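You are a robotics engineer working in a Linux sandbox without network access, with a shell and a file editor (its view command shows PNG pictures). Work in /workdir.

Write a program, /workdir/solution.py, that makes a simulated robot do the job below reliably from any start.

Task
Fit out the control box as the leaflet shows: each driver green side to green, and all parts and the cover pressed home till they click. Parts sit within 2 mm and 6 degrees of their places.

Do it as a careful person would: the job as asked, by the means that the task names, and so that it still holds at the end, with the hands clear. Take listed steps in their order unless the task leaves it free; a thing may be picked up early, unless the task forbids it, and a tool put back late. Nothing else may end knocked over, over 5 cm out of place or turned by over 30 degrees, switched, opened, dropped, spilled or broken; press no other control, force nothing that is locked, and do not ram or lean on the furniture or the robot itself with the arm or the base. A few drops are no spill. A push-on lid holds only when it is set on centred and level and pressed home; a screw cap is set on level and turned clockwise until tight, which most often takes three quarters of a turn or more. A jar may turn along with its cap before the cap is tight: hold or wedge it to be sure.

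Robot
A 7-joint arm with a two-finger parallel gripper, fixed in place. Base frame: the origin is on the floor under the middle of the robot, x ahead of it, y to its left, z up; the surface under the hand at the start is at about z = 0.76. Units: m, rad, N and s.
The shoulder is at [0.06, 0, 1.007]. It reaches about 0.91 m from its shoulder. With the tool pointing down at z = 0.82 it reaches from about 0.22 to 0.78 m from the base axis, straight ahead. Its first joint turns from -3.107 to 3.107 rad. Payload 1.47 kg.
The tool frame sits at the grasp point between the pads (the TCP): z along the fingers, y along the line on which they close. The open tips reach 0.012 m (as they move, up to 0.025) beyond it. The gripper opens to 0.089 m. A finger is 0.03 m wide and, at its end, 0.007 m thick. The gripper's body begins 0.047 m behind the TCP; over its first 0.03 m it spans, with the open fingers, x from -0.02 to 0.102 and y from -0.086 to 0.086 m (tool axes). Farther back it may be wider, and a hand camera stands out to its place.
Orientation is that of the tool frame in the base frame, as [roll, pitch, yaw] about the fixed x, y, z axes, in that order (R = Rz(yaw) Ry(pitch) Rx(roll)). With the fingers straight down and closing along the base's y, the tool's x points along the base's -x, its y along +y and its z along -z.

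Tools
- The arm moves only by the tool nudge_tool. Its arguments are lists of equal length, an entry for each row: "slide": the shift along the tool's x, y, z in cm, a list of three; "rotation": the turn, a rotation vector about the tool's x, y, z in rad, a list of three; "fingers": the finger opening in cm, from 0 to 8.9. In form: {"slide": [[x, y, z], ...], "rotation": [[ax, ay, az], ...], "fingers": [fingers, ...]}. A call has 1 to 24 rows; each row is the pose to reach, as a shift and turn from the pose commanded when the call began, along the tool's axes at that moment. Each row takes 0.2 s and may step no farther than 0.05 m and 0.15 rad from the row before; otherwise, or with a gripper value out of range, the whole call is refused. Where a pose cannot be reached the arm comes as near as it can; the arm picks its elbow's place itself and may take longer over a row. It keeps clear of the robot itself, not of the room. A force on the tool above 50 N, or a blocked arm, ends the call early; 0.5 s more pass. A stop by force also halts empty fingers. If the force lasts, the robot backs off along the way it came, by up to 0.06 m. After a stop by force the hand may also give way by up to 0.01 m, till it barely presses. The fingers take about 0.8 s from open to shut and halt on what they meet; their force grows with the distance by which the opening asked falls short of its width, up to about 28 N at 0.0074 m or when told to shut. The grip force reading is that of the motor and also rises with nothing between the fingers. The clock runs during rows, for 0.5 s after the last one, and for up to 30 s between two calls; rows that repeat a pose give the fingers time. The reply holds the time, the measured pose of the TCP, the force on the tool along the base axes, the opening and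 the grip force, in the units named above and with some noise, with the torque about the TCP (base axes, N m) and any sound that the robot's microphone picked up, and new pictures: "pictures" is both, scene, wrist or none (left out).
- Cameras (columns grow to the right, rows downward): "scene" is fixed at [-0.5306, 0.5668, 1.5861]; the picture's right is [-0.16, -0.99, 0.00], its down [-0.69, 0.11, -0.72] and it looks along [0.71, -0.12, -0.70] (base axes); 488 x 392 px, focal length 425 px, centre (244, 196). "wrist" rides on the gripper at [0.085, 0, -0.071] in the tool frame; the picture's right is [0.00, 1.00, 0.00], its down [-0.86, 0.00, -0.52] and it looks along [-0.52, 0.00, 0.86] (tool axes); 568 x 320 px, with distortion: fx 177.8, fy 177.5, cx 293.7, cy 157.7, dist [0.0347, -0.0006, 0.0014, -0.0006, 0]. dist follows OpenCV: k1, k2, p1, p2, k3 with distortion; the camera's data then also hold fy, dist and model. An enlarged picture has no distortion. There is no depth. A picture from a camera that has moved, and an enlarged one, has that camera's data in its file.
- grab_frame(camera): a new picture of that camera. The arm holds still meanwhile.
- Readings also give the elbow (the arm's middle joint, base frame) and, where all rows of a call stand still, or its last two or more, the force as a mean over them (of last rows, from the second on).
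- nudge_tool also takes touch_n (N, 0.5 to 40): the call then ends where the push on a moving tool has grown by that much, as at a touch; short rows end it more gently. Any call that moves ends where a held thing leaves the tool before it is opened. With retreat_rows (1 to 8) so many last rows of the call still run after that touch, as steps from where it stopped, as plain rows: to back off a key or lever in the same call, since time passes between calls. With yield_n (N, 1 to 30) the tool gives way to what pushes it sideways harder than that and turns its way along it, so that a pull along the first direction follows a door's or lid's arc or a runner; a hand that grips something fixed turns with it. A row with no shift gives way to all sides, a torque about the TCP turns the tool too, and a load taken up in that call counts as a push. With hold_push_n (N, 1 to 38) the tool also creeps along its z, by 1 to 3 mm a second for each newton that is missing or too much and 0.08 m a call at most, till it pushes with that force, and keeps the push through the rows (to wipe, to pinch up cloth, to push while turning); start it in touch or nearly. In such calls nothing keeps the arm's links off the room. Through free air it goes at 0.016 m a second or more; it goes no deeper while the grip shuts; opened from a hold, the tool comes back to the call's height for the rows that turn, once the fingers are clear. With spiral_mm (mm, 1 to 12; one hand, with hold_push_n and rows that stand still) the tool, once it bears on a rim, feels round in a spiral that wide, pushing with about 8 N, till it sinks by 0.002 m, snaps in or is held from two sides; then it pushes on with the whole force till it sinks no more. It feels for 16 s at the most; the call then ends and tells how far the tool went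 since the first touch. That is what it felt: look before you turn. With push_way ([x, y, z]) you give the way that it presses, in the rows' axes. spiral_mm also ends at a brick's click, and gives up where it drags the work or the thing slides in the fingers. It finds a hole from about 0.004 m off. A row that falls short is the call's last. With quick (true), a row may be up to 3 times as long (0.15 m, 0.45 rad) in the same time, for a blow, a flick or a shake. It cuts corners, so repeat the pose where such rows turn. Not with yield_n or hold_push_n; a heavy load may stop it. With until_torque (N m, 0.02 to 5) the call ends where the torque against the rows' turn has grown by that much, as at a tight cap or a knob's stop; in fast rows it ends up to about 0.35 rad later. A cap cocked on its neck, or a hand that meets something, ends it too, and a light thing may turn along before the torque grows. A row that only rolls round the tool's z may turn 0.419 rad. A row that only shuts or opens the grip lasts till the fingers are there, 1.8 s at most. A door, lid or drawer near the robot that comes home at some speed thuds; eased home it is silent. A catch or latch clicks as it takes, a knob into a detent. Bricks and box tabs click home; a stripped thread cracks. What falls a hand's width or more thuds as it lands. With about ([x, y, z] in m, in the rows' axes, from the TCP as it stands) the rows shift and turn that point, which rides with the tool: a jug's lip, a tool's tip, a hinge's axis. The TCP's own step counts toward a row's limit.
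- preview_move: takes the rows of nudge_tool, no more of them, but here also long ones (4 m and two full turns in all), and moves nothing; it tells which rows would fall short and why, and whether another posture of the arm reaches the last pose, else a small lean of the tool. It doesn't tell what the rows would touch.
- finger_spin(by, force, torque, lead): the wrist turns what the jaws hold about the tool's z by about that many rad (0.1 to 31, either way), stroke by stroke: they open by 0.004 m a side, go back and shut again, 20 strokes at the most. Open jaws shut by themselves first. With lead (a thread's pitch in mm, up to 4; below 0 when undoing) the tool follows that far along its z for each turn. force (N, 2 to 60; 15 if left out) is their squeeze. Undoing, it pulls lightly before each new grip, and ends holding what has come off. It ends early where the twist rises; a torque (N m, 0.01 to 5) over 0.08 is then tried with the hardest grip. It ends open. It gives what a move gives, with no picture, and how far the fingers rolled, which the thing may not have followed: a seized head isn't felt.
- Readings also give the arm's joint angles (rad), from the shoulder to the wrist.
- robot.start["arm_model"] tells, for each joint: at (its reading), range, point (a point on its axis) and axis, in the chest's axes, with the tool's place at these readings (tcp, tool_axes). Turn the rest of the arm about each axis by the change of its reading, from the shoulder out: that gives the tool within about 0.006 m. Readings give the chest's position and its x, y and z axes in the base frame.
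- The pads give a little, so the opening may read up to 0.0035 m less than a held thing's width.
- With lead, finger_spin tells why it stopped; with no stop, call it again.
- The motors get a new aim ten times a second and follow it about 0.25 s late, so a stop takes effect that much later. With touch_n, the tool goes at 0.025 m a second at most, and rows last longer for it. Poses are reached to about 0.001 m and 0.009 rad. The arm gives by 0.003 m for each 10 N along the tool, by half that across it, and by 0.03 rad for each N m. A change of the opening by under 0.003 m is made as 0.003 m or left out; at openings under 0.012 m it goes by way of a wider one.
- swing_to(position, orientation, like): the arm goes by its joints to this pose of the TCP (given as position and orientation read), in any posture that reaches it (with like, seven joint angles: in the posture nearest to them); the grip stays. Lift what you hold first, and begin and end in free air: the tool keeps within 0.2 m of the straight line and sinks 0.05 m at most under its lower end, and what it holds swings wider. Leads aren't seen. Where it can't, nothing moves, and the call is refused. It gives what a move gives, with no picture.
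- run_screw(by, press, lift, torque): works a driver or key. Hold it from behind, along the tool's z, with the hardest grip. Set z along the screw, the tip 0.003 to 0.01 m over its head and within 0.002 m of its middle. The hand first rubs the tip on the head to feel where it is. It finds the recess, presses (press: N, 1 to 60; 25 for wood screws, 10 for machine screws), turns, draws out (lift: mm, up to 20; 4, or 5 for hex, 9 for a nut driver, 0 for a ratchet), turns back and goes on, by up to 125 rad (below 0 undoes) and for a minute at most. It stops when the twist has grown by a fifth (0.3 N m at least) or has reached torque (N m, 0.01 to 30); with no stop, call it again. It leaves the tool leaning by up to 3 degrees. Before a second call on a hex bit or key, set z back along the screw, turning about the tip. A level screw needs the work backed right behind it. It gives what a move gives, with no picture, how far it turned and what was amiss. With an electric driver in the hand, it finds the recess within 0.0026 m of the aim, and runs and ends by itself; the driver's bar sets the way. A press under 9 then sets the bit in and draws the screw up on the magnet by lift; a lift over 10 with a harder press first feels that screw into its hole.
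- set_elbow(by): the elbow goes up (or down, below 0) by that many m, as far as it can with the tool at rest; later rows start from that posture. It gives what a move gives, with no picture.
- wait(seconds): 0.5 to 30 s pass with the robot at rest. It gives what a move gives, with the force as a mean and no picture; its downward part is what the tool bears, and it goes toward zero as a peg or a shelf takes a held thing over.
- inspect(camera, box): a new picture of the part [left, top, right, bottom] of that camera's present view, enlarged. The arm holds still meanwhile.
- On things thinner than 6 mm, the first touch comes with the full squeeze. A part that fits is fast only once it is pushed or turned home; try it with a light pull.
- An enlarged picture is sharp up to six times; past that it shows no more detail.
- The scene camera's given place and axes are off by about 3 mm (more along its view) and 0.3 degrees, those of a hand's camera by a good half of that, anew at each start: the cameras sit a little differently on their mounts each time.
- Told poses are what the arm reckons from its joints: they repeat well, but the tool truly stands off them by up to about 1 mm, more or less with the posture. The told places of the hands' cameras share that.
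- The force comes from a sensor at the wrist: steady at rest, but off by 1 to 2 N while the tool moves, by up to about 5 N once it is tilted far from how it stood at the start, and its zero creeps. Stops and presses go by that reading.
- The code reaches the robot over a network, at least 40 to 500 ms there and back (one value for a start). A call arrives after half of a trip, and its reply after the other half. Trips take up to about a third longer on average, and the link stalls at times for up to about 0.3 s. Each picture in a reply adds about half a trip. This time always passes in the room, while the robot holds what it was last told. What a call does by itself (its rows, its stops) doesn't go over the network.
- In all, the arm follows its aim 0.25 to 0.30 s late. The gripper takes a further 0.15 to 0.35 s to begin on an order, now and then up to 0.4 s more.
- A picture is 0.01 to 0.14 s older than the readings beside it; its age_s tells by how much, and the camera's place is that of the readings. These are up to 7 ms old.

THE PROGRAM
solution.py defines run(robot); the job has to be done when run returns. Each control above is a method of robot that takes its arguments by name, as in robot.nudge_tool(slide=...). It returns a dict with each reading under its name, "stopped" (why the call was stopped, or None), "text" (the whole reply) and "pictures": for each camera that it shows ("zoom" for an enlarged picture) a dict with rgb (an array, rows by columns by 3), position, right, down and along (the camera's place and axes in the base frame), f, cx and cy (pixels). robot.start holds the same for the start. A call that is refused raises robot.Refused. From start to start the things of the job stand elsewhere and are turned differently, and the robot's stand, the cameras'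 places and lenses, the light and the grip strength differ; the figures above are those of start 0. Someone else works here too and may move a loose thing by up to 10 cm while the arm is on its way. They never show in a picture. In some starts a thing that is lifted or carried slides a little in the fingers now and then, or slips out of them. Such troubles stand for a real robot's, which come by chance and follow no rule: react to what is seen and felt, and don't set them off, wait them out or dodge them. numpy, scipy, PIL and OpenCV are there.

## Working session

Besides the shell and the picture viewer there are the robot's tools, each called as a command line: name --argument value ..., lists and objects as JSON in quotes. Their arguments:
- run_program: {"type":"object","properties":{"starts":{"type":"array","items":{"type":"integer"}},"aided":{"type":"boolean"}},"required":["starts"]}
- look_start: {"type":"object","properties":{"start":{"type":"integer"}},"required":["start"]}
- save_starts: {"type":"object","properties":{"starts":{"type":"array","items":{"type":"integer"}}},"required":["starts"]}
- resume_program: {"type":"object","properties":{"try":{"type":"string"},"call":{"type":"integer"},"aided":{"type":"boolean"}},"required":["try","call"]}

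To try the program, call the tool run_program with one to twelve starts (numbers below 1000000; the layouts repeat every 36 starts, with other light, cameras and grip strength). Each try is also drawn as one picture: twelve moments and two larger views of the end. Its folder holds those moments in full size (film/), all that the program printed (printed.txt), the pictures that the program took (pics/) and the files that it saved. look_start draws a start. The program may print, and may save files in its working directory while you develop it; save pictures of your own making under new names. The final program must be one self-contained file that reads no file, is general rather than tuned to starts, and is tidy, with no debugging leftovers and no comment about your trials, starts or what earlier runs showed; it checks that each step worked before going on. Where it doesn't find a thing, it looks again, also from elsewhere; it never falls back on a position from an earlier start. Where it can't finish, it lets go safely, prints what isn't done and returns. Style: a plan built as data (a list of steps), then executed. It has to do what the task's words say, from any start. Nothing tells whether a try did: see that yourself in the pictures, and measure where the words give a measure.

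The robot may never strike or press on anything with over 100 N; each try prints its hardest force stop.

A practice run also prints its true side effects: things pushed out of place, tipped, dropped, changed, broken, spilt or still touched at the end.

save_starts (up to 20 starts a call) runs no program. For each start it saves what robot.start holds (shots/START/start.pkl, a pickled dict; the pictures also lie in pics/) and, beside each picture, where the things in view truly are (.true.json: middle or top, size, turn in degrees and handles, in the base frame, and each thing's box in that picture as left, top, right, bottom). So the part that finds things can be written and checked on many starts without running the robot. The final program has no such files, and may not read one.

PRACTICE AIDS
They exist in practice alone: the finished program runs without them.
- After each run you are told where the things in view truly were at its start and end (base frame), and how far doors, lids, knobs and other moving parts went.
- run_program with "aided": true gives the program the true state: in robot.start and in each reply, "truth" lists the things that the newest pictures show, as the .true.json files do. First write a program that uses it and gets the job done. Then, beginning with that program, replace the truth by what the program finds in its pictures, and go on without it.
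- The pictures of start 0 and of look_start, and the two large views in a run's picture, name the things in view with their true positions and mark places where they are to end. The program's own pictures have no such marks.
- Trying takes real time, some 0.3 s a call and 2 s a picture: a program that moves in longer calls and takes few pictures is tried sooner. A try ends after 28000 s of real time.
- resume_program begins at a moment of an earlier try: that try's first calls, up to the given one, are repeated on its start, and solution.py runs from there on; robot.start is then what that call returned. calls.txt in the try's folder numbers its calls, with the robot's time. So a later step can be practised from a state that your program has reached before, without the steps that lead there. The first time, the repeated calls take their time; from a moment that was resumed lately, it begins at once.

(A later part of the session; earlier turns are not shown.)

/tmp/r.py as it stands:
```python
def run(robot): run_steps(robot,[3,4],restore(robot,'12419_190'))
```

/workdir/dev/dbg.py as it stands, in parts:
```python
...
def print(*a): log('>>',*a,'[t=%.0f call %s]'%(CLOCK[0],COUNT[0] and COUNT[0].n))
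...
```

View /workdir/runs/050_start108/film.png

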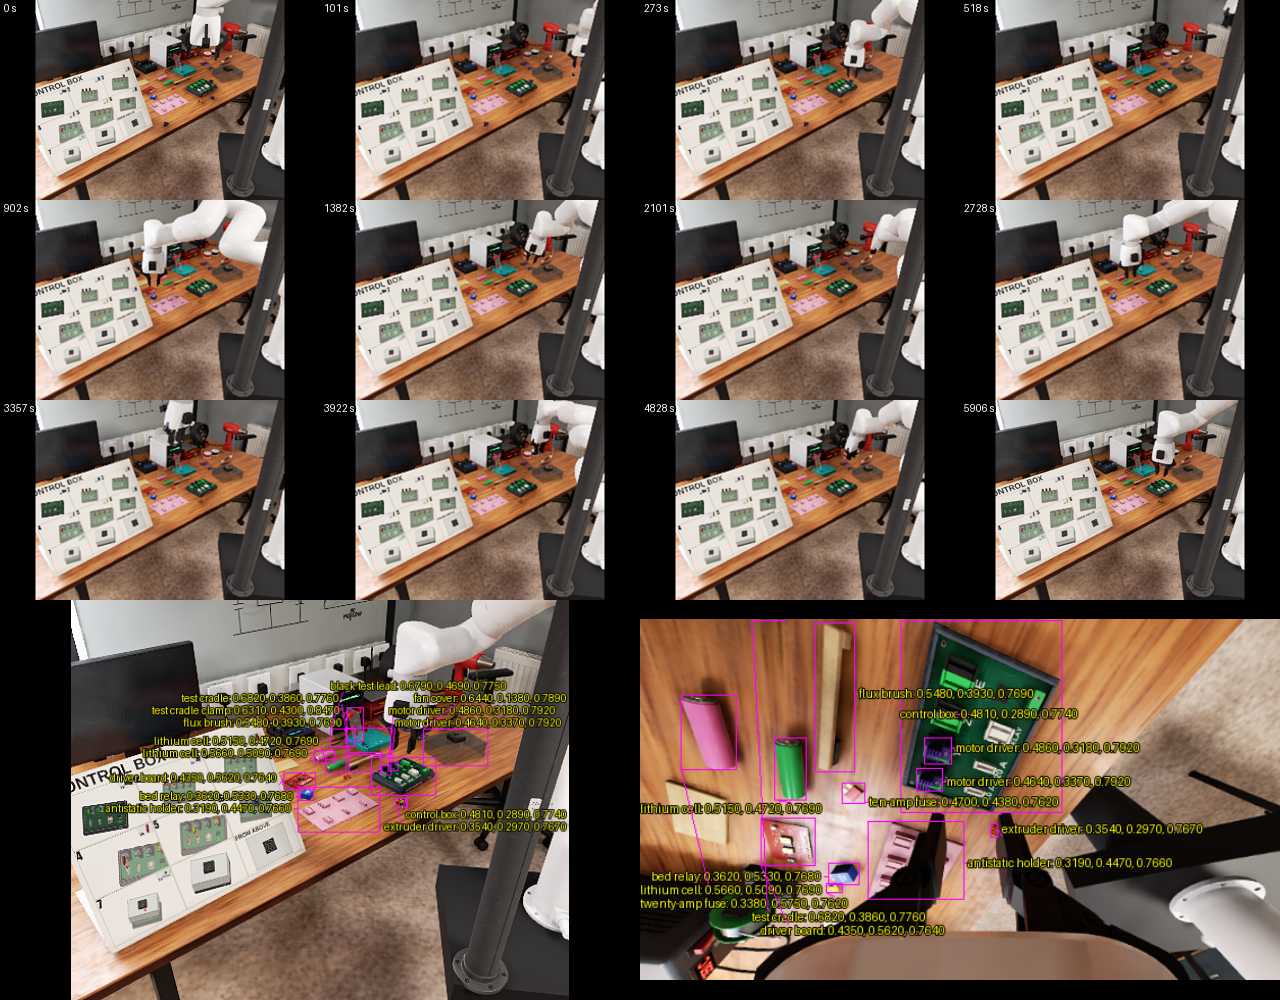

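```bash
cd /workdir; cat src/g_job.py src/z_main.py; ls runs/050_start108 runs/050_start108/film; cat dev/r.py
```

```text
# ---------------------------------------------------------------- the job

class Job:
    """The steps that the plan is made of."""

    def __init__(self, robot):
        self.arm = Arm(robot)
        self.room = Room(self.arm)
        self.hand = Hand(self.arm, self.room)
        self.drawn = self.closed = False
        self.mishaps = 0

    def look_round(self):
        self.arm.grip(32)
        self.room.overview()
        self.room.survey()
        self.room.measure_box()
        self.hand.choose_stage()
        self.room.stale, self.mishaps = False, 0

    def recover(self):
        """Free the hand after a mishap, and look round again if things may have moved."""
        self.hand.recover()
        self.mishaps += 1
        if self.hand.stage is not None and (self.room.stale or self.mishaps > 3):
            self.look_round()

    def draw_box_near(self):
        """If a socket is too far to be reached from straight above, slide the box a little by its nearest one."""
        arm, room, hand = self.arm, self.room, self.hand
        box = room.poses[BOX]
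        farthest = max((carry(box, part.seat[:3, 3]) for part in PARTS), key=lambda seat: gap(seat, arm.shoulder))
        short = gap(farthest, arm.shoulder) - 690
        if short < 8 or self.drawn:
            return
        grasps = []
        for part, sign in product(PARTS[:4], (1, -1)):
            seat = box @ part.seat
            cheeks = carry(seat, [lattice([-8, 0, 8], [side * 12.55], [-5, -1]) for side in (-1, 1)])
            grasp = Grasp(seat @ tool_at(-6 * Z, grip_axes(sign * Y)), 32, 25.1, cheeks)
            grasps.append((grasp, abs(part.seat[0, 3]) / 30))
        hand.take_from_above(hand.choose(grasps)[0], BOX, box)
        pull, self.drawn = shift(min(short, 40) * unit((arm.shoulder - farthest) * [1, 1, 0])), True
        try:
            arm.follow(glide(arm.aim, pull @ arm.aim, pace=3), touch_n=15)
        finally:
            hand.let_go()
        hand.start_afresh()
        room.locate(BOX)
        room.survey()

    # ------------------------------------------------------------ the parts

    def box_view(self, point, size=115):
        """A picture of the box around a point of it, past the fingers and the part that they hold."""
        arm, room, hand = self.arm, self.room, self.hand
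        others = [(fingers_shape(hand.grasp.width), arm.pose)] + room.parts()
        if room.carried is not COVER:
            others.append((room.carried, arm.pose @ hand.held))
        return arm.look(carry(room.poses[BOX], point), size, others)

    def see_box(self, views, least=0.22):
        """Measure the box with the hand turned as it will work, so that the camera's errors cancel."""
        boxes = [self.room.poses[BOX] @ shift(3 * way) for way in AROUND]
        boxes = [fit(BOX, box, views, (3, 2, 1.2, 0.8, 0.6), (20, 20, 1, 0.002, 0.002, 0.5)) for box in boxes]
        box = max(boxes, key=lambda pose: support(BOX, pose, views, 1))
        if support(BOX, box, views, 1) < least:
            return False
        self.room.poses[BOX] = box
        return True

    def tool_over(self, seat, offset):
        """The tool's pose that has the held thing at an offset from its seat in the box."""
        return self.room.poses[BOX] @ seat @ shift(offset) @ inverse(self.hand.held)

    def line_up(self, part):
        """Bring the held part over its socket; gives its seat, turned as suits the hand."""
        arm, room, hand = self.arm, self.room, self.hand
        seats = [part.seat] if part.keyed else [part.seat @ flip for flip in FLIPS]
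        tools = [self.tool_over(seat, 0 * Z) for seat in seats]
        seat = seats[room.best(tools, [hand.seat_cost(tool) for tool in tools])]
        middle = 0.7 * seat[:3, 3]
        for _ in range(2):
            above = self.tool_over(seat, (PIN + 36) * Z)
            back = [shift(-way * above[:3, 0]) @ above for way in (30, 15, 0)]
            room.travel(back[room.best(back, [0, 1, 2])])
            hand.see_held()
            view = self.box_view(middle)
            if self.see_box([view]):
                break
            room.locate(BOX)
        arm.move(self.tool_over(seat, (PIN + 30) * Z), pace=15)
        arm.move(self.tool_over(seat, (PIN + 12) * Z), pace=10)
        if not self.see_box([view, self.box_view(middle)]):
            raise Trouble("the box is not where it was seen")
        return seat

    def touch_off(self, part, seat):
        """Touch the socket's rim with the pins: that tells how far they are from the camera."""
        arm, hand = self.arm, self.hand
        hand.see_held()
        arm.move(self.tool_over(seat, [0, 2.7, PIN + 5]), pace=10)
        if not arm.feel(self.tool_over(seat, [0, 2.7, PIN - 4]), 2.5):
            raise Trouble("the pins missed the socket")
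        eye, pose = hand.see_held(), arm.pose @ hand.held
        sight = unit(carry(pose, -PIN * Z) - eye)
        height = part.shape.lowest(inverse(self.room.poses[BOX] @ seat) @ pose) - 0.3
        hand.held = inverse(arm.pose) @ shift(-sight * height / sight[2]) @ pose
        arm.rise(3)

    def plug_in(self, part):
        """Put the held part's pins in their slots, push and let go; tells whether it clicked."""
        arm, hand = self.arm, self.hand
        seat = self.line_up(part)
        for aside in (0, 0, 1.1, -1.1, 2.2, -2.2):
            self.touch_off(part, seat)
            arm.move(self.tool_over(seat, [aside, 0, PIN + 2]))
            arm.feel(self.tool_over(seat, [aside, 0, PIN - 4]), 4)
            clicked, sunk = arm.press(40, PIN + 2, firm=0, balk=20)
            if clicked or sunk > 1.3:
                hand.let_go()
                return clicked
            arm.rise(8)
        raise Trouble("the pins won't go in")

    def press_home(self, part, force):
        """Press on a part that stands in its socket with the shut fingertips; tells whether it is home."""
        arm, room = self.arm, self.room
        seat = room.poses[BOX] @ part.seat
        top = carry(seat, [0, 3 * part.keyed, part.shape.hi[:, 2].max()])
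        tools = [tool_at(top, tool_axes(heading(seat[:3, 0])) @ flip) for flip in FLIPS]
        tool = tools[room.best(tools, [-(t[:3, 0] @ arm.pose[:3, 0]) for t in tools])]
        room.travel(shift(16 * Z) @ tool)
        arm.grip(0)
        home = False
        if arm.feel(shift(-3 * Z) @ tool) and arm.tip[2] < top[2] + PIN + 4:
            home = arm.press(force, PIN)[0] or abs(arm.tip[2] - top[2] + 0.6) < 1.4
        arm.rise(30)
        arm.grip(30)
        return home

    def sits(self, part):
        """Whether a picture shows the part on its socket."""
        arm = self.arm
        seat = self.room.poses[BOX] @ part.seat
        view = arm.look(carry(seat, part.shape.middle), 55, [(fingers_shape(arm.width), arm.pose)] + self.room.parts())
        return colour_shares(part.shape, seat, view, part.colour)[0] > 0.5

    def fit_part(self, part):
        room, hand = self.room, self.hand
        pose = hand.find(part)
        off = inverse(room.poses[BOX] @ part.seat) @ pose
        seen, clicked = gap(off[:3, 3], 0) < 2 and off[2, 3] < 4 and min(off[2, 2], abs(off[0, 0])) > 0.99, False
        if not seen:
            hand.take_upright(part, pose)
            clicked = self.plug_in(part)
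        hand.last_seen = carry(room.poses[BOX] @ part.seat, part.shape.middle)
        # A part clicks before it is quite down, so each one is pressed from above. Two of three signs must agree.
        if sum((clicked or seen, self.press_home(part, FIRM if clicked else LIMIT), self.sits(part))) < 2:
            room.stale = True
            raise Trouble(f"the {part.name} is not home")
        room.fitted.append(part)
        hand.start_afresh()
        self.mishaps = 0

    # ------------------------------------------------------------ the cover

    def fan_grasp(self, pose):
        """The best way to take the cover by its fan, with the fingertips on its top."""
        room, grasps, costs = self.room, [], []
        for quarter, lean in product(range(4), np.arange(-4, 5) * 0.12):
            side = turn(quarter * np.pi / 2 * Z)
            grip = side @ tool_at(44.6 * Z, grip_axes(Y, lean), TIP + 15 * np.sign(lean) * X)
            cheeks = carry(pose @ side, [lattice([-12, 0, 12], [y], [47, 50, 54]) for y in (-20, 20)])
            ends = [room.poses[BOX] @ COVER_SEAT @ shift(50 * Z) @ flip @ grip for flip in FLIPS]
            grasps.append(Grasp(pose @ grip, 54, 40, cheeks))
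            costs.append(min(map(self.arm.strain, ends)) + 15 * abs(lean) + 10 * abs((pose @ grip)[2, 1])
                         + 2 * sum(np.allclose(pose @ grip, tool, atol=0.1, rtol=0.01) for tool in self.hand.failed))
        return grasps[room.best([grasp.tool for grasp in grasps], costs)]

    def hold_over_box(self):
        """Bring the held cover over the box; gives its seat, turned as suits the hand."""
        seats = [COVER_SEAT @ flip for flip in FLIPS]
        tools = [self.tool_over(seat, 50 * Z) for seat in seats]
        best = self.room.best(tools, [0, 0])
        self.room.travel(tools[best])
        self.hand.see_held()
        return seats[best]

    def box_stayed(self):
        """Whether the box, seen dimly through the held cover, still stands where it was measured."""
        box = self.room.poses[BOX]
        seen = self.see_box([self.box_view(BOX.middle, 170)], 0.09) and gap(self.room.poses[BOX][:3, 3], box[:3, 3]) < 4
        self.room.poses[BOX] = box
        return seen

    def close_box(self):
        arm, room, hand = self.arm, self.room, self.hand
        if self.closed:
            return
        pose = room.locate(COVER)
        hand.take_from_above(self.fan_grasp(pose), COVER, pose, 3)
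        arm.rise(20 if pose[2, 3] < BENCH + 3 else 55)
        seat = self.hold_over_box()
        if not self.box_stayed():
            room.locate(BOX)
            seat = self.hold_over_box()
        for aside in AROUND:
            arm.move(self.tool_over(seat, 1.5 * aside + 10 * Z), pace=8)
            hand.see_held()
            arm.move(self.tool_over(seat, 1.5 * aside + 8 * Z))
            clicks = arm.clicks
            if not arm.feel(self.tool_over(seat, 1.5 * aside - 6 * Z)):
                raise Trouble("the cover missed the box")
            arm.press(LIMIT, 8)
            self.closed = arm.clicks > clicks
            if self.closed:
                hand.let_go()
                return
        raise Trouble("the cover won't click")

    def withdraw(self):
        self.arm.rise_to(150)


# ---------------------------------------------------------------- the plan

Step = namedtuple("Step", "name action arguments tries")

PLAN = [
    Step("look the bench over", Job.look_round, (), 3),
    Step("bring the box within reach", Job.draw_box_near, (), 3),
    *[Step(f"fit the {part.name}", Job.fit_part, (part,), 20) for part in PARTS],
    Step("put on the cover", Job.close_box, (), 8),
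    Step("take the hand away", Job.withdraw, (), 2),
]


def succeeds(action, robot, tries):
    """Try an action until it goes through; tells whether it did."""
    for _ in range(tries):
        try:
            action()
            return True
        except (Trouble, ValueError, robot.Refused) as trouble:
            print(f"  {trouble}")
    return False


def run(robot):
    job = Job(robot)
    for index, step in enumerate(PLAN):
        print(step.name)
        for _ in range(step.tries):
            if succeeds(lambda: step.action(job, *step.arguments), robot, 1):
                break
            succeeds(job.recover, robot, 4)
        else:
            succeeds(job.withdraw, robot, 2)
            print("Not done:", "; ".join(left.name for left in PLAN[index:-1]))
            return
    print("The control box is fitted out and closed.")
runs/050_start108:
calls.txt
data.pkl
film
film.png
log.txt
ov.npy
ov0.png
ov1.png
ov2.png
ov3.png
pics
printed.txt
solution.py

runs/050_start108/film:
00_0s.png
01_101s.png
02_273s.png
03_518s.png
04_902s.png
05_1382s.png
06_2101s.png
07_2728s.png
08_3357s.png
09_3922s.png
10_4828s.png
11_5906s.png
def run(robot): run_steps(robot,[5],restore(robot,'31430_383'))
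```

```bash
cd /workdir; cat src/d_arm.py; sed -n 215,240p runs/050_start108/calls.txt | cut -c1-200; cat dev/dbg.py | head -120
```

```text
# ---------------------------------------------------------------- the arm

CAMERA = np.array([85.0, 0.0, -71.0])
TIP = np.array([0.0, 0.0, 24.7])
WRIST = np.array([0.0, 0.0, -247.0])
WRIST_OFFSET = 76.0
UPPER_ARM, FOREARM = 297.7, 351.0
REACH = 645.0
PALM_SLOPE = 0.75  # Rays that point farther down in the picture than this meet the hand's body.
FIRM, LIMIT = 34.0, 46.0  # The force that seats what has clicked, and the most that is used to make it click.
NOTHING = np.zeros((0, 3))


def tool_axes(yaw, tilt=0.0):
    """Fingers down, the camera toward `yaw`; a positive tilt raises the camera."""
    return turn(Z * (yaw + np.pi)) @ turn(Y * tilt) @ np.diag([-1.0, 1, -1, 1])


def tool_at(point, axes, anchor=TIP):
    """The pose with these axes that has a point of the tool at a point of the room."""
    return shift(point - carry(axes, anchor)) @ axes


def tilt_of(pose):
    return np.arccos(np.clip(-pose[2, 2], -1, 1))


def finger_points(opening):
    """Points on the outline of the fingers' ends."""
    tips = lattice(np.linspace(-15, 15, 9), opening / 2 + np.array([0, 3.5, 7]), [TIP[2]])
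    backs = [lattice(np.linspace(-15, 15, count), [opening / 2 + thick], [z])
             for z, thick, count in ((14, 8, 7), (0, 15, 3))]
    one = np.concatenate([tips, *backs])
    return np.r_[one, one * [1, -1, 1]]


def swept_points(opening):
    """Points around the space that the fingers' ends pass through as they shut."""
    ys = np.linspace(-1, 1, 13)
    sides = [lattice([-15, 15], ys * (opening / 2 + thick), [z]) for z, thick in ((20, 7.3), (14, 8), (7, 11), (0, 15))]
    return np.concatenate([lattice(np.linspace(-15, 15, 11), ys * (opening / 2 + 7), [TIP[2]]), *sides])


def fingers_shape(opening):
    half = opening / 2
    return Shape([block for side in (-1, 1) for block in (
        (-15, 15, side * half, side * (half + 7), -30, TIP[2], "black"),
        (-15, 15, side * half, side * (half + 15), -40, 5, "black"))], 50)


def girdle(half_x, half_y, z):
    """Points on a rounded rectangle across the tool."""
    ways = np.array([level(angle) for angle in np.arange(12) * np.pi / 6])
    return np.sign(ways) * np.abs(ways) ** 0.6 * [half_x, half_y, 0] + z * Z


# The hand's outline: its knuckles, the block on its back, the camera, and its body up to the wrist.
BODY_POINTS = np.concatenate([
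    lattice([-14, 14], [-42, 42], [-22]), lattice([-8, 8], [-71, 71], [-50]),
    lattice([-60], [-20, 20], [-81, -120]), lattice([76, 110], [-17, 17], [-64, -92]), [[55, 0, -100]],
    girdle(26, 54, -45), girdle(33, 56, -85), girdle(40, 54, -125), girdle(43, 52, -165),
    girdle(48, 48, -205), girdle(62, 62, -245)])


def glide(start, goal, spin=None, pace=30.0):
    """Poses that take the fingertips straight to the goal, turning by `spin` about the vertical."""
    if spin is None:
        spin = wrap(heading(goal[:3, 1]) - heading(start[:3, 1]))
    rest = turn_vector(inverse(start) @ turn(-spin * Z) @ goal)
    first, last = carry(start, TIP), carry(goal, TIP)
    angle = abs(spin) + np.linalg.norm(rest)
    count = int(max((np.linalg.norm(last - first) + 25 * angle) / pace, angle / 0.125)) + 1
    return [tool_at(first + s * (last - first), turn(s * spin * Z) @ axes_of(start) @ turn(s * rest))
            for s in np.arange(1, count + 1) / count]


class Arm:
    """The robot's controls in mm, with the newest readings."""

    def __init__(self, robot):
        self.robot = robot
        start = robot.start
        model, chest = start["arm_model"], np.array(start["chest axes"])
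        self.hinges = 1000 * (start["chest position"] + model["point"] @ chest), model["axis"] @ chest
        self.shoulder = self.hinges[0][1]
        self.opening = 89.0
        self.clicks = 0
        self.read(start)
        self.first_pose, self.first_joints = self.pose, self.joints
        self.lens = start["pictures"]["wrist"]
        self.camera = inverse(self.pose) @ camera_pose(self.lens)
        self.mount, self.gain = np.eye(4), 1.0

    def read(self, reply):
        self.pose = shift(1000 * np.array(reply["position"]))
        self.pose[:3, :3] = Rotation.from_euler("xyz", reply["orientation"]).as_matrix()
        self.aim = self.pose
        self.tip = carry(self.pose, TIP)
        self.joints = np.array(reply["joint angles"])
        self.width = 1000 * reply["gripper_width"]
        self.force = np.array(reply.get("mean force", reply["contact_force"]))
        self.clicks += bool(re.search("heard:.*(snap|click)", reply["text"]))
        return reply["stopped"]

    def look(self, point=None, size=0.0, others=()):
        """A picture of the wrist camera: all of it, or `size` mm high around a point."""
        half = middle = whole = np.array(self.lens["rgb"].shape[1::-1]) / 2
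        if point is not None:
            seen = carry(inverse(self.pose @ self.camera), point)
            slope = np.clip(seen[:2] / max(seen[2], 1), -2, 2)
            bulge = 1 + self.lens["dist"][0] * slope @ slope
            half = whole * np.clip(size * self.lens["f"] / max(seen[2], 1) / (2 * whole[1]), 0.15, 1)
            middle = (self.lens["cx"], self.lens["cy"]) + self.lens["f"] * bulge * slope
            middle = np.clip(middle, half, 2 * whole - half)
        reply = self.robot.inspect(camera="wrist", box=[int(v) for v in (*(middle - half), *(middle + half))])
        return View(reply["pictures"]["zoom"], self.pose @ self.camera, self.mount, self.gain, others)

    def set_gain(self):
        """Make the bench's wood look as bright as the colour classes expect."""
        view = self.look()
        wood = view.brightness[view.colour("tan") > 0.5]
        if len(wood) > 3000:
            self.gain *= 0.66 / np.median(wood)

    def nudge(self, poses, pressing=False, **options):
        """One call's rows; tells whether a force that was to be expected ended it."""
        steps = [inverse(self.aim) @ pose for pose in poses]
        stopped = self.read(self.robot.nudge_tool(
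            slide=[(s[:3, 3] / 10).tolist() for s in steps], rotation=[turn_vector(s).tolist() for s in steps],
            fingers=[self.opening / 10] * len(steps), **options))
        miss = inverse(poses[-1]) @ self.pose
        if stopped and not ((pressing or options) and "force" in stopped):
            raise Trouble(stopped.split(";")[0])
        if not stopped and max(np.linalg.norm(miss[:3, 3]), 80 * np.linalg.norm(turn_vector(miss))) > 40:
            raise Trouble("the arm fell short")
        # The joints move in small steps, so after a short move the aim is a better guide than the reading.
        if not stopped and np.linalg.norm(miss[:3, 3]) < 1.2 and np.linalg.norm(steps[-1][:3, 3]) < 40:
            self.aim = moved(poses[-1], 0.3 * np.r_[miss[:3, 3], turn_vector(miss)])
        return bool(stopped)

    def follow(self, poses, **options):
        """Go through the poses; tells whether a force that was to be expected ended it."""
        poses = [self.within_reach(pose) for pose in list(poses) + poses[-1:] * 2]
        while poses:
            rows = [row for a, b in zip([self.aim] + poses, poses[:30]) for row in glide(a, b, pace=45)] + poses[30:]
            count = 20 if len(rows) > 24 else 24
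            if self.nudge(rows[:count], **options):
                return True
            poses = rows[count:]
        return False

    def move(self, goal, pace=30.0):
        self.follow(glide(self.aim, goal, pace=pace))

    def rise(self, by):
        self.move(shift(by * Z) @ self.aim, pace=15)

    def rise_to(self, height):
        if self.tip[2] < BENCH + height:
            self.move(shift(Z * (BENCH + height - self.tip[2])) @ self.aim)

    def lift_elbow(self):
        self.read(self.robot.set_elbow(by=0.2))

    def grip(self, opening):
        self.opening = opening
        self.follow([self.aim] * 2)

    def feel(self, goal, force=3.0):
        """Go straight to the goal, slower toward the end; tells whether a touch came first."""
        length = np.linalg.norm(goal[:3, 3] - self.aim[:3, 3])
        near = shift(unit(self.aim[:3, 3] - goal[:3, 3]) * min(length, 7)) @ goal
        return self.follow(glide(self.aim, near, pace=3.5) + glide(near, goal, pace=1.2), touch_n=force)

    def bear_down(self, upright, zero):
        """Push a little harder, with the tool as it stood and no side force; tells whether the force limit ended it."""
        lever, force = self.tip - self.shoulder, self.force - zero
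        inward = unit(lever * [1, 1, 0]) * lever[2] / gap(self.tip, self.shoulder) * (force[2] > 2)
        righting = turn_about(carry(self.aim, TIP), 0.5 * turn_vector(upright @ inverse(self.pose)))
        goal = shift((2.5 if force[2] < 38 else 1.2) * (inward - Z) + 0.15 * force * [1, 1, 0]) @ righting @ self.aim
        stopped = self.follow([goal], pressing=True)
        self.aim = self.pose if stopped else goal
        return stopped

    def press(self, limit, travel, firm=FIRM, balk=LIMIT):
        """Press down from a touch, then ease off. Tells whether it clicked, and how far the tool sank.

        It ends at the force `limit`, or `firm` after a click, or `balk` if nothing gives, or after `travel` mm.
        """
        upright, zero, clicks = self.pose, self.force * [1, 1, 0], self.clicks
        stopped, top = self.bear_down(upright, zero), self.tip[2]
        for _ in range(40):
            sunk = top - self.tip[2]
            most = min(limit, firm if self.clicks > clicks else balk if sunk < 0.55 else limit)
            if stopped or np.linalg.norm(self.force) > most or sunk > travel:
                break
            stopped = self.bear_down(upright, zero)
        sunk = top - self.tip[2]
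        self.move(self.pose, pace=10)
        return self.clicks > clicks, sunk

    # ------------------------------------------------------------ reach and posture

    def wrist(self, pose):
        """Where the wrist joint would be, counted from the shoulder, and how far the tool would be twisted on it."""
        lever = carry(pose, WRIST) - self.shoulder
        x, y, _ = (unit(lever * [1, 1, 0]) - 0.45 * Z) @ pose[:3, :3]
        twist = np.arctan2(y, x)
        return lever - WRIST_OFFSET * pose[:3, :3] @ level(twist), twist

    def within_reach(self, pose):
        """The pose, drawn level toward the robot if the arm is too short for it."""
        lever = self.wrist(pose)[0]
        excess = np.hypot(*lever[:2]) - np.sqrt(max(REACH ** 2 - lever[2] ** 2, 0))
        return shift(-max(excess, 0) * unit(lever * [1, 1, 0])) @ pose

    def kink(self, pose, lever):
        """How far the fingers point from where the wrist turns over: along the forearm's roll axis, or above it."""
        length = np.linalg.norm(lever)
        droop = np.arccos(min((length ** 2 + FOREARM ** 2 - UPPER_ARM ** 2) / (2 * length * FOREARM), 1)) + 0.22
        out, aside, up = pose[:3, 2] @ turn(heading(lever) * Z)[:3, :3]
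        return np.hypot(aside, max(np.arcsin(lever[2] / length) - droop - np.arctan2(up, out), 0))

    def strain(self, pose):
        """A cost for stretching the arm and twisting or straightening the wrist; over 100 where it can't be done."""
        lever, twist = self.wrist(pose)
        slack = REACH - np.linalg.norm(lever)
        return (max(31 - slack, 0) / 12 + 100 * max(3 - slack, 0) + 0.08 * twist ** 2 + 10 * max(abs(twist) - 2.5, 0)
                + 25 * max(0.3 - self.kink(pose, lever), 0))

    def spin_to(self, goal):
        """The turn about the vertical that reaches the goal without running the wrist into its stop."""
        (here, now), (there, then) = self.wrist(self.pose), self.wrist(goal)
        if abs(now + self.joints[6]) > 4.5:
            now -= 2 * np.pi * np.sign(now)
        return then - now + wrap(heading(there) - heading(here))

    def pose_at(self, joints):
        pose = self.first_pose
        for point, axis, angle in reversed(list(zip(*self.hinges, joints - self.first_joints))):
            pose = turn_about(point, angle * axis) @ pose
        return pose

    def untangle(self):
        """If the shoulder or the wrist has turned over, draw the hand back and up and set them right."""
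        base, roll, bend = self.joints[[0, 4, 5]]
        bearing = heading(self.wrist(self.pose)[0])
        if abs(wrap(base - bearing)) < 1.7 and abs(roll) < (1.4 if bend < 0 else 2.7):
            return
        for reach, height in ((gap(self.tip, self.shoulder) - 30, 100), (430, 300)):
            point = self.shoulder * [1, 1, 0] + reach * level(heading(self.tip - self.shoulder))
            with suppress(Trouble):
                self.move(tool_at(point + Z * max(BENCH + height, self.tip[2]), axes_of(self.pose)))
        usual = np.array([bearing, 0.1, 0, 1.4, 0, 1.64, 0])
        for joints in np.linspace(self.joints, usual, 2 + int(np.abs(usual - self.joints).max() / 0.4))[1:]:
            pose = self.pose_at(joints)
            if self.read(self.robot.swing_to(position=(pose[:3, 3] / 1000).tolist(), like=joints.tolist(),
                                             orientation=Rotation.from_matrix(pose[:3, :3]).as_euler("xyz").tolist())):
                raise Trouble("the arm was stopped")
215 463.5 s inspect
216 464.2 s inspect
217 467.4 s nudge_tool
218 467.8 s inspect
219 478.0 s nudge_tool
220 481.0 s nudge_tool
221 482.8 s nudge_tool
222 486.9 s nudge_tool
223 489.1 s nudge_tool
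224 490.6 s nudge_tool
225 492.3 s nudge_tool
226 497.8 s nudge_tool
227 499.6 s nudge_tool
228 501.3 s nudge_tool
229 503.1 s nudge_tool
230 505.2 s nudge_tool
231 507.2 s nudge_tool
232 511.0 s nudge_tool
233 511.4 s inspect
234 512.0 s inspect
235 516.7 s nudge_tool
236 517.1 s inspect
237 517.7 s inspect
238 518.4 s inspect
239 522.6 s nudge_tool
240 523.1 s inspect


import pickle,time,functools,os,glob as _glob
np.set_printoptions(precision=2,suppress=True,linewidth=200)
GAIN=[1.]; LOG=open('log.txt','w'); PICS=[]; T0=time.time(); TRUTH={}; DATA=[]; CLOCK=[0]; COUNT=[None]; CUR=[None]
def log(*a): __builtins__['print'](*a,file=LOG) if isinstance(__builtins__,dict) else __builtins__.print(*a,file=LOG); LOG.flush()
def print(*a): log('>>',*a,'[t=%.0f call %s]'%(CLOCK[0],COUNT[0] and COUNT[0].n))
_vi=View.__init__
def _init(self,picture,*k): _vi(self,picture,*k); self.pic={**picture,'gain':k[2]}
View.__init__=_init
def _overlay(v,things,around,size,out=200,label=''):
    im=(v.rgb[...,::-1]*255).clip(0,255).astype(np.uint8)
    c=v.project(around); h=size/2*v.focal/np.linalg.norm(around-v.eye); sc=out/2/h
    M=np.array([[sc,0,out/2-sc*c[0]],[0,sc,out/2-sc*c[1]]]); im=cv2.warpAffine(im,M,(out,out),flags=cv2.INTER_CUBIC)
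    for sh,p in things:
        for q in v.project(visible_edges(v,sh,p)[0]): cv2.circle(im,tuple(int(x) for x in np.round((M@[*q,1])*4)),2,(255,255,0),-1,cv2.LINE_AA,2)
    cv2.putText(im,'%d %s'%(len(PICS),label),(3,14),0,0.45,(0,0,0),3); cv2.putText(im,'%d %s'%(len(PICS),label),(3,14),0,0.45,(255,255,255),1)
    PICS.append(im)
def _save():
    for k in range(0,len(PICS),40):
        P=PICS[k:k+40]; P=P+[np.zeros_like(P[0])]*(-len(P)%8)
        cv2.imwrite('ov%d.png'%(k//40),np.concatenate([np.concatenate(P[i:i+8],1) for i in range(0,len(P),8)]))
    np.save('ov.npy',np.array(PICS))
def _desc(p): return '%s tilt %.0f head %.0f'%(p[:3,3].round(0),np.degrees(np.arccos(np.clip(p[2,2],-1,1))),np.degrees(heading(p[:3,0] if abs(p[2,2])>.7 else p[:3,2])))
def _wrap(cls,name,after=None):
    f=getattr(cls,name)
    @functools.wraps(f)
    def g(self,*a,**k):
        r=f(self,*a,**k)
        if after: after(self,r,*a,**k)
        else: log('  ',name)
        return r
    setattr(cls,name,g)
_read=Arm.read
def _rd(self,r):
    s=_read(self,r); tx=r.get('text',''); CLOCK[0]=r['clock']
    snd=[l for l in tx.split('\n') if 'heard' in l]
    if (s and 'as much as was asked' not in s) or (snd and 'snap' not in snd[0]): log('     STOP',s and s[:70],snd,'tip',self.tip.round(0),'F',self.force,'w',self.width)
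    return s
Arm.read=_rd
NM={'purple':'motor driver','orange':'extruder driver','red':'ten-amp fuse','yellow':'twenty-amp fuse','blue':'bed relay'}
def _true(name,point):
    C=[t for t in TRUTH.get('t',[]) if t['name']==name]
    return min(C,key=lambda t:np.linalg.norm(np.array(t['centre'])*1000-point)) if C else None
_fp=find_pose
def find_pose(shape,views,near,things,expected,guesses):
    r=_fp(shape,views,near,things,expected,guesses); _keep(dict(kind='pose',shape=shape,views=views,near=near,things=things,expected=expected,truth=TRUTH.get('t',[]),result=r)); return r
def _keep(d):
    with open('data.pkl','ab') as f: _P(f).dump(d)
def _ex(self,r,part,near):
    e=''
    if r[1] is not None:
        mid=carry(r[1],part.shape.middle); t=_true(NM[part.colour],mid)
        if t:
            d=mid-np.array(t['centre'])*1000; dt=np.degrees(np.arccos(np.clip(r[1][2,2],-1,1)))-t['tilt']
            e='err %.1f,%.0f'%(np.linalg.norm(d),dt)+(' WRONG' if (np.linalg.norm(d)>4 or abs(dt)>7) and r[0]>.28 else '')
        _overlay(self.fresh[1],[(part.shape,r[1])],mid,56,label='%.2f'%r[0])
    log('  examine',near.round(0),'%.2f'%r[0],_desc(r[1]) if r[1] is not None else '',e,'pic',len(PICS)-1)
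_wrap(Hand,'examine',_ex)
def _ch(s,r,o):
    g,c=r
    if g: log('   grasp %.1f tip'%c,carry(g.tool,TIP).round(0),'z',g.tool[:3,2].round(2),'cam %.1f open %.0f/%.0f cov %.2f strain %.1f'%(heading(g.tool[:3,0]),g.opening,g.width,coverage(g.tool,g.cheeks),s.arm.strain(g.tool)),'risk %.1f %.1f'%(s.finger_risk(g.tool[None],[g.opening])[0],s.room.body_risk([g.tool])[0]))
_wrap(Hand,'choose',_ch)
_wrap(Hand,'lift_alone',lambda s,r:log('   weight %.2f'%(s.tare-s.arm.force[2])))
_wrap(Hand,'shove',lambda s,r,part,pose:log('   SHOVE',pose[:3,3].round(0),'->',s.last_seen.round(0),'z',s.arm.pose[:3,2].round(2)))
_fe=Arm.feel
def _feel(self,goal,*a,**k):
    r=_fe(self,goal,*a,**k); d=self.pose[2,3]-goal[2,3]
    if d>7: log('     early touch %.1f'%d,self.force)
    return r
Arm.feel=_feel
_wrap(Hand,'close_on',lambda s,r,*a,**k:log('   gripped w %.1f held'%s.arm.width,s.held[:3,3].round(1)))
_wrap(Hand,'choose_stage',lambda s,r:log('stage',s.stage[:3,3].round(0),'head %.2f'%heading(s.stage[:3,0]),'edge',s.room.edge[:3,3].round(0),'cover',s.room.poses[COVER][:3,3].round(0),'box',s.room.poses[BOX][:3,3].round(0),'mount',s.arm.mount[:3,3].round(1)))
_wrap(Room,'survey'); _wrap(Hand,'put_aside')
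def _loc(s,r,shape):
    t=_true('control box' if shape is BOX else 'fan cover',r[:3,3]); v=LAST[-1]
    log('  located',_desc(r),t and (t['centre'],t['yaw']),'sup %.2f'%support(shape,r,LAST[-2:],1.5),'pic',len(PICS)); _overlay(v,[(shape,r)],carry(r,shape.middle),200)
    _keep(dict(kind='locate',shape=shape,views=LAST[-3:],result=r,truth=t))
_wrap(Room,'locate',_loc)
_look=Arm.look; LAST=[]
def _lk(self,*a,**k):
    v=_look(self,*a,**k); LAST.append(v); del LAST[:-4]; return v
Arm.look=_lk
_sh=Hand.see_held
def _see(self):
    h0=self.held.copy(); shape=self.room.carried; r=_sh(self)
    pose=self.arm.pose@self.held; d=inverse(h0)@self.held
    t=CUR[0] and _true(NM[CUR[0]],pose[:3,3]); e=''
    if t: e='tilt %.1f/%.0f err %s'%(np.degrees(np.arccos(pose[2,2])),t['tilt'],(carry(pose,shape.middle)-np.array(t['centre'])*1000).round(0))
    log('   held %.2f d'%support(shape,pose,LAST[-1:]),d[:3,3].round(1),np.degrees(turn_vector(d)).round(1),e,'pic',len(PICS))
    _keep(dict(kind='held',shape=shape,view=LAST[-1],tool=self.arm.pose,before=h0,after=self.held,width=self.grasp.width,truth=t))
    _overlay(LAST[-1],[(shape,pose)],carry(pose,shape.middle),48 if shape is not COVER else 200)
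    return r
Hand.see_held=_see
_sb=Job.see_box
def _seeb(self,views,*a,**k):
    b0=self.room.poses[BOX].copy(); r=_sb(self,views,*a,**k)
    d=inverse(b0)@self.room.poses[BOX]; log('   box',r,'%.2f'%support(BOX,self.room.poses[BOX],views,1),'d',d[:3,3].round(1),np.degrees(turn_vector(d)).round(1))
    if not r: v=views[-1]; _overlay(v,[(BOX,self.room.poses[BOX])],v.eye+v.pose[:3,2]*(785-v.eye[2])/v.pose[2,2],125)
    return r
Job.see_box=_seeb
_bd=Arm.bear_down; TR=[]
def _b(self,*a):
    r=_bd(self,*a); TR.append((self.tip[2],self.force[2],np.hypot(*self.force[:2]))); return r
Arm.bear_down=_b
_pr=Arm.press
def _p(self,*a,**k):
    TR.clear(); z=self.tip[2]; r=None
    try: r=_pr(self,*a,**k); return r
    finally: log('   press',r and (r[0],round(r[1],1)),'z0 %.1f'%z,' '.join('%.1f@%.0f'%(z-t[0],t[1]) for t in TR),'side %.0f'%max([t[2] for t in TR]+[0]))
Arm.press=_p
_to=Job.touch_off
def _t(self,part,seat):
    h=self.hand.held.copy(); _to(self,part,seat); log('   rim d',(inverse(h)@self.hand.held)[:3,3].round(1))
Job.touch_off=_t
def _si(s,r,part):
    seat=s.room.poses[BOX]@part.seat; t=_true(NM[part.colour],seat[:3,3])
    log('   sits',r,'share %.2f sup %.2f'%(colour_shares(part.shape,seat,LAST[-1],part.colour)[0],support(part.shape,seat,LAST[-1:],1)),t and (np.array(t['centre'])*1000-carry(seat,part.shape.middle)).round(0),'pic',len(PICS)); _overlay(LAST[-1],[(part.shape,seat)],carry(seat,part.shape.middle),50)
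_wrap(Job,'sits',_si)
# ---- checkpoints
```

```bash
cd /workdir; grep -n "" runs/050_start108/log.txt | sed -n 60,130p | cut -c1-220
```

```text
60:  examine [646. 145. 825.] 0.00 [648. 141. 826.] tilt 43 head 82 err 245.0,43 pic 15
61:   survey
62:  examine [367. 527. 768.] 0.00 [629.  34. 768.] tilt 102 head -125 err 321.2,102 pic 16
63:  examine [747. 226. 768.] 0.00 [629.  34. 768.] tilt 102 head -125 err 321.2,102 pic 17
64:   survey
65:  examine [793. 232. 768.] 0.07 [809. 243. 774.] tilt 132 head -123 err 330.9,132 pic 18
66:  examine [376. 527. 768.] 0.00 [629.  34. 768.] tilt 102 head -125 err 321.2,102 pic 19
67:  examine [918.  94. 768.] 0.00 [629.  34. 768.] tilt 102 head -125 err 321.2,102 pic 20
68:  examine [754. 222. 768.] 0.04 [794. 274. 771.] tilt 91 head 79 err 312.1,91 pic 21
69:  examine [819. 252. 768.] 0.03 [794. 274. 768.] tilt 93 head 93 err 311.3,93 pic 22
70:  examine [526. 458. 768.] 0.00   pic 22
71:>>   the Z driver is nowhere to be seen [t=748 call 344]
72:== ck 37797_346
73:  examine [501. 478. 768.] 0.00   pic 22
74:  examine [500. 479. 768.] 0.00   pic 22
75:  examine [660. 493. 768.] 0.00 [629.  34. 768.] tilt 102 head -125 err 321.2,102 pic 23
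76:   survey
77:  examine [768. 261. 768.] 0.05 [790. 264. 771.] tilt 42 head 28 err 305.8,42 pic 24
78:  examine [561. 272. 768.] 0.00   pic 24
79:   survey
80:  examine [376. 527. 768.] 0.00 [629.  34. 768.] tilt 102 head -125 err 321.2,102 pic 25
81:  examine [795. 234. 768.] 0.05 [807. 248. 771.] tilt 49 head -149 err 326.2,49 pic 26
82:  examine [371. 612. 768.] 0.00   pic 26
83:  examine [918.  94. 768.] 0.00 [629.  34. 768.] tilt 102 head -125 err 321.2,102 pic 27
84:  examine [752. 223. 768.] 0.00 [629.  34. 768.] tilt 102 head -125 err 321.2,102 pic 28
85:  examine [357. 292. 768.] 0.00 [351. 292. 768.] tilt 102 head 59 err 119.5,102 pic 29
86:>>   the Z driver is nowhere to be seen [t=1013 call 464]
87:== ck 37797_466
88:     UNTANGLE [ 2.85 -0.85 -2.38  1.59 -0.94  0.56  0.02] -> [ 0.29  0.1   0.03  1.4  -0.01  1.64  0.  ]
89:  examine [800. 280. 768.] 0.10 [801. 276. 771.] tilt 65 head 123 err 314.8,65 pic 30
90:  examine [799. 281. 768.] 0.05 [786. 281. 769.] tilt 79 head -150 err 298.4,79 pic 31
91:  examine [819. 253. 768.] 0.06 [808. 247. 771.] tilt 53 head -158 err 326.8,53 pic 32
92:   survey
93:  examine [512. 422. 768.] 0.00   pic 32
94:  examine [533. 234. 768.] 0.00   pic 32
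95:   survey
96:  examine [376. 527. 768.] 0.00 [629.  34. 768.] tilt 102 head -125 err 321.2,102 pic 33
97:  examine [793. 235. 768.] 0.10 [804. 249. 768.] tilt 101 head -57 err 330.2,101 pic 34
98:  examine [530. 456. 768.] 0.00   pic 34
99:  examine [770. 260. 768.] 0.07 [789. 271. 772.] tilt 113 head 158 err 302.4,113 pic 35
100:  examine [348. 639. 768.] 0.00   pic 35
101:  examine [755. 223. 768.] 0.00 [629.  34. 768.] tilt 102 head -125 err 321.2,102 pic 36
102:>>   the Z driver is nowhere to be seen [t=1304 call 589]
103:   survey
104:stage [692. -16. 760.] head 1.09 edge [277. 277. 760.] cover [645. 137. 760.] box [482. 289. 760.] mount [ 1.   1.8 -5.4]
105:== ck 37797_614
106:  examine [725. 236. 768.] 0.07 [794. 258. 793.] tilt 47 head 165 err 309.6,47 pic 37
107:  examine [730. 233. 768.] 0.04 [797. 280. 766.] tilt 0 head -112 err 313.8,0 pic 38
108:  examine [754. 223. 768.] 0.00 [629.  34. 768.] tilt 102 head -125 err 321.2,102 pic 39
109:   survey
110:  examine [511. 214. 768.] 0.00   pic 39
111:  examine [561. 273. 768.] 0.00   pic 39
112:   survey
113:  examine [375. 528. 768.] 0.00 [629.  34. 768.] tilt 102 head -125 err 321.2,102 pic 40
114:  examine [918.  95. 768.] 0.00 [629.  34. 768.] tilt 102 head -125 err 321.2,102 pic 41
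115:  examine [795. 235. 768.] 0.05 [808. 240. 764.] tilt 2 head 123 err 331.7,2 pic 42
116:  examine [771. 262. 768.] 0.04 [793. 272. 770.] tilt 67 head 77 err 311.5,67 pic 43
117:  examine [888. 116. 768.] 0.00 [629.  34. 768.] tilt 102 head -125 err 321.2,102 pic 44
118:  examine [694. 318. 768.] 0.00   pic 44
119:>>   the Z driver is nowhere to be seen [t=1626 call 734]
120:== ck 37797_736
121:  examine [819. 253. 768.] 0.04 [794. 257. 788.] tilt 31 head 21 err 312.1,31 pic 45
122:  examine [800. 282. 768.] 0.11 [780. 268. 771.] tilt 120 head 133 err 295.7,120 pic 46
123:  examine [818. 252. 768.] 0.06 [814. 266. 766.] tilt 27 head -148 err 333.7,27 pic 47
124:   survey
125:  examine [414. 293. 786.] 0.00   pic 47
126:  examine [354. 294. 768.] 0.00 [351. 293. 768.] tilt 102 head 59 err 119.4,102 pic 48
127:   survey
128:  examine [375. 528. 768.] 0.00 [629.  34. 768.] tilt 102 head -125 err 321.2,102 pic 49
129:  examine [916.  96. 768.] 0.00 [629.  34. 768.] tilt 102 head -125 err 321.2,102 pic 50
130:  examine [795. 235. 768.] 0.07 [809. 244. 774.] tilt 133 head -123 err 330.8,133 pic 51
```

```bash
cd /workdir; sed -n 45,60p runs/050_start108/log.txt | cut -c1-220; cat > solution.py <<'EOF'
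import numpy as np, cv2
def show(r,tag):
    for t in r.get('truth',[]):
        if 'driver' in t['name'] and 'board' not in t['name']: print(tag,t['name'],t['centre'],t.get('tilt'))
def run(robot):
    r=robot.grab_frame(camera='scene'); show(r,'scene')
    for i,b in enumerate([(330,60,488,190),(330,150,488,280),(300,260,488,392),(150,260,330,392),(400,90,488,160)]):
        r=robot.inspect(camera='scene',box=list(b)); show(r,'z%d'%i)
    print(robot.start['position'])
    r=robot.grab_frame(camera='wrist'); show(r,'wrist')
    r=robot.nudge_tool(slide=[[0,0,-k*2.5] for k in range(1,9)]+[[0,0,-20]]*2,rotation=[[0,0,0]]*10,fingers=[8.9]*10,pictures='wrist'); show(r,'up')
    for k in range(3):
        r=robot.nudge_tool(slide=[[0,0,0]]*18,rotation=[[0,0,0.1*min(j,15)] for j in range(1,19)],fingers=[8.9]*18,pictures='wrist'); show(r,'turn%d'%k)
EOF
```

```text
   press (True, np.float64(5.8)) z0 794.1 0.4@4 1.0@7 1.2@9 1.5@13 1.7@15 2.8@17 2.8@22 3.3@24 6.2@22 side 2
   press (False, np.float64(1.4)) z0 804.5 0.0@3 0.2@7 0.2@10 1.0@13 1.1@17 1.2@20 1.2@23 1.2@27 1.3@30 1.3@34 1.4@37 side 2
   sits True share 0.87 sup 0.37 [-1.  0. -1.] pic 13
>> fit the Z driver [t=456 call 212]
== ck 37797_212
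  examine [158. 447. 768.] 0.42 [165. 446. 768.] tilt 102 head 177 err 0.0,0 pic 14
   grasp 1.1 tip [166. 446. 761.] z [ 0.  0. -1.] cam -0.1 open 30/20 cov 0.88 strain 0.2 risk 0.0 0.0
   gripped w 20.4 held [-1.9 -0.  17.5]
   weight 0.25
     STOP stopped in row 5: the held thing left the tool; the commanded pose is  [] tip [630.  36. 831.] F [0.2 0.7 0.3] w 0.0
>>   stopped in row 5: the held thing left the tool [t=500 call 227]
     STOP None ['heard: thud'] tip [630.  36. 831.] F [ 0.14  0.34 -0.07] w 0.0
== ck 37797_231
  examine [626.  30. 767.] 0.00   pic 14
  examine [642. 126. 825.] 0.00   pic 14
  examine [646. 145. 825.] 0.00 [648. 141. 826.] tilt 43 head 82 err 245.0,43 pic 15
```

resume_program --try "050_start108" --call 231 --aided true

```text
start 108: the program ran to its end; ended at 529 s after 11 calls; force stops 1, the hardest at 50 N; side effects: cb y does not stay where it was left; picture: runs/051_start108/film.png
truly, at the start (base frame, m): control box middle [0.481, 0.289, 0.774], turned -41.0 degrees; motor driver middle [0.391, 0.234, 0.767], turned 50.0 degrees; motor driver middle [0.159, 0.446, 0.767], turned 176.0 degrees; motor driver middle [0.563, 0.233, 0.767], turned 171.0 degrees; extruder driver middle [0.354, 0.297, 0.767], turned 59.0 degrees; ten-amp fuse middle [0.47, 0.438, 0.762], turned 22.0 degrees; twenty-amp fuse middle [0.338, 0.575, 0.762], turned -23.0 degrees; bed relay middle [0.362, 0.533, 0.768], turned 76.0 degrees; fan cover middle [0.644, 0.138, 0.789], turned 122.0 degrees; antistatic holder middle [0.319, 0.447, 0.766], turned -45.0 degrees
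truly, at the end (base frame, m): control box middle [0.481, 0.289, 0.774], turned -41.0 degrees; motor driver middle [0.464, 0.337, 0.792], turned -41.0 degrees; motor driver middle [0.486, 0.318, 0.792], turned -41.0 degrees; extruder driver middle [0.354, 0.297, 0.767], turned 59.0 degrees; bed relay middle [0.362, 0.533, 0.768], turned 76.0 degrees; fan cover middle [0.644, 0.138, 0.789], turned 122.0 degrees; tweezers middle [0.817, 0.131, 0.763], turned 43.0 degrees; sensor board middle [0.739, 0.23, 0.764], turned -40.0 degrees; spliced lead middle [0.891, 0.113, 0.764], turned -35.0 degrees; blinker board middle [0.799, 0.262, 0.764], turned -57.0 degrees
truly, parts that move: test cradle clamp turns from 0 (shut) to 105 (open) degrees: 105 at the start, 105 to 105 on the way, 105 at the end; bench power supply volts dial turns from 0 (shut) to 270 (open) degrees: 0 at the start, 0 to 0 on the way, 0 at the end; soldering station power switch turns from -12 (shut) to 12 (open) degrees: -12 at the start, -12 to -12 on the way, -12 at the end; soldering station heat dial turns from 0 (shut) to 180 (open) degrees: 0 at the start, 0 to 0 on the way, 0 at the end
scene motor driver [0.464, 0.337, 0.792] 0
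scene motor driver [0.173, 0.056, 0.049] 95
scene motor driver [0.486, 0.318, 0.792] 0
scene extruder driver [0.354, 0.297, 0.767] 102
z0 motor driver [0.464, 0.337, 0.792] 0
z0 motor driver [0.172, 0.058, 0.05] 99
z0 motor driver [0.486, 0.318, 0.792] 0
z0 extruder driver [0.354, 0.297, 0.767] 102
z1 motor driver [0.464, 0.337, 0.792] 0
z1 motor driver [0.172, 0.059, 0.049] 95
z1 motor driver [0.486, 0.318, 0.792] 0
z1 extruder driver [0.354, 0.297, 0.767] 102
z2 motor driver [0.464, 0.337, 0.792] 0
z2 motor driver [0.171, 0.048, 0.051] 97
z2 motor driver [0.486, 0.318, 0.792] 0
z2 extruder driver [0.354, 0.297, 0.767] 102
z3 motor driver [0.464, 0.337, 0.792] 0
z3 motor driver [0.167, 0.059, 0.049] 95
z3 motor driver [0.486, 0.318, 0.792] 0
z3 extruder driver [0.354, 0.297, 0.767] 102
z4 motor driver [0.464, 0.337, 0.792] 0
z4 motor driver [0.166, 0.07, 0.053] 104
z4 motor driver [0.486, 0.318, 0.792] 0
z4 extruder driver [0.354, 0.297, 0.767] 102
[0.6301, 0.0359, 0.8901]
wrist motor driver [0.464, 0.337, 0.792] 0
wrist motor driver [0.486, 0.318, 0.792] 0
wrist extruder driver [0.354, 0.297, 0.767] 102
up motor driver [0.464, 0.337, 0.792] 0
up motor driver [0.486, 0.318, 0.792] 0
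up extruder driver [0.354, 0.297, 0.767] 102
turn0 motor driver [0.464, 0.337, 0.792] 0
turn0 motor driver [0.486, 0.318, 0.792] 0
turn0 extruder driver [0.354, 0.297, 0.767] 102
turn1 motor driver [0.464, 0.337, 0.792] 0
turn1 motor driver [0.486, 0.318, 0.792] 0
turn1 extruder driver [0.354, 0.297, 0.767] 102
turn2 motor driver [0.464, 0.337, 0.792] 0
turn2 motor driver [0.486, 0.318, 0.792] 0
turn2 extruder driver [0.354, 0.297, 0.767] 102
```

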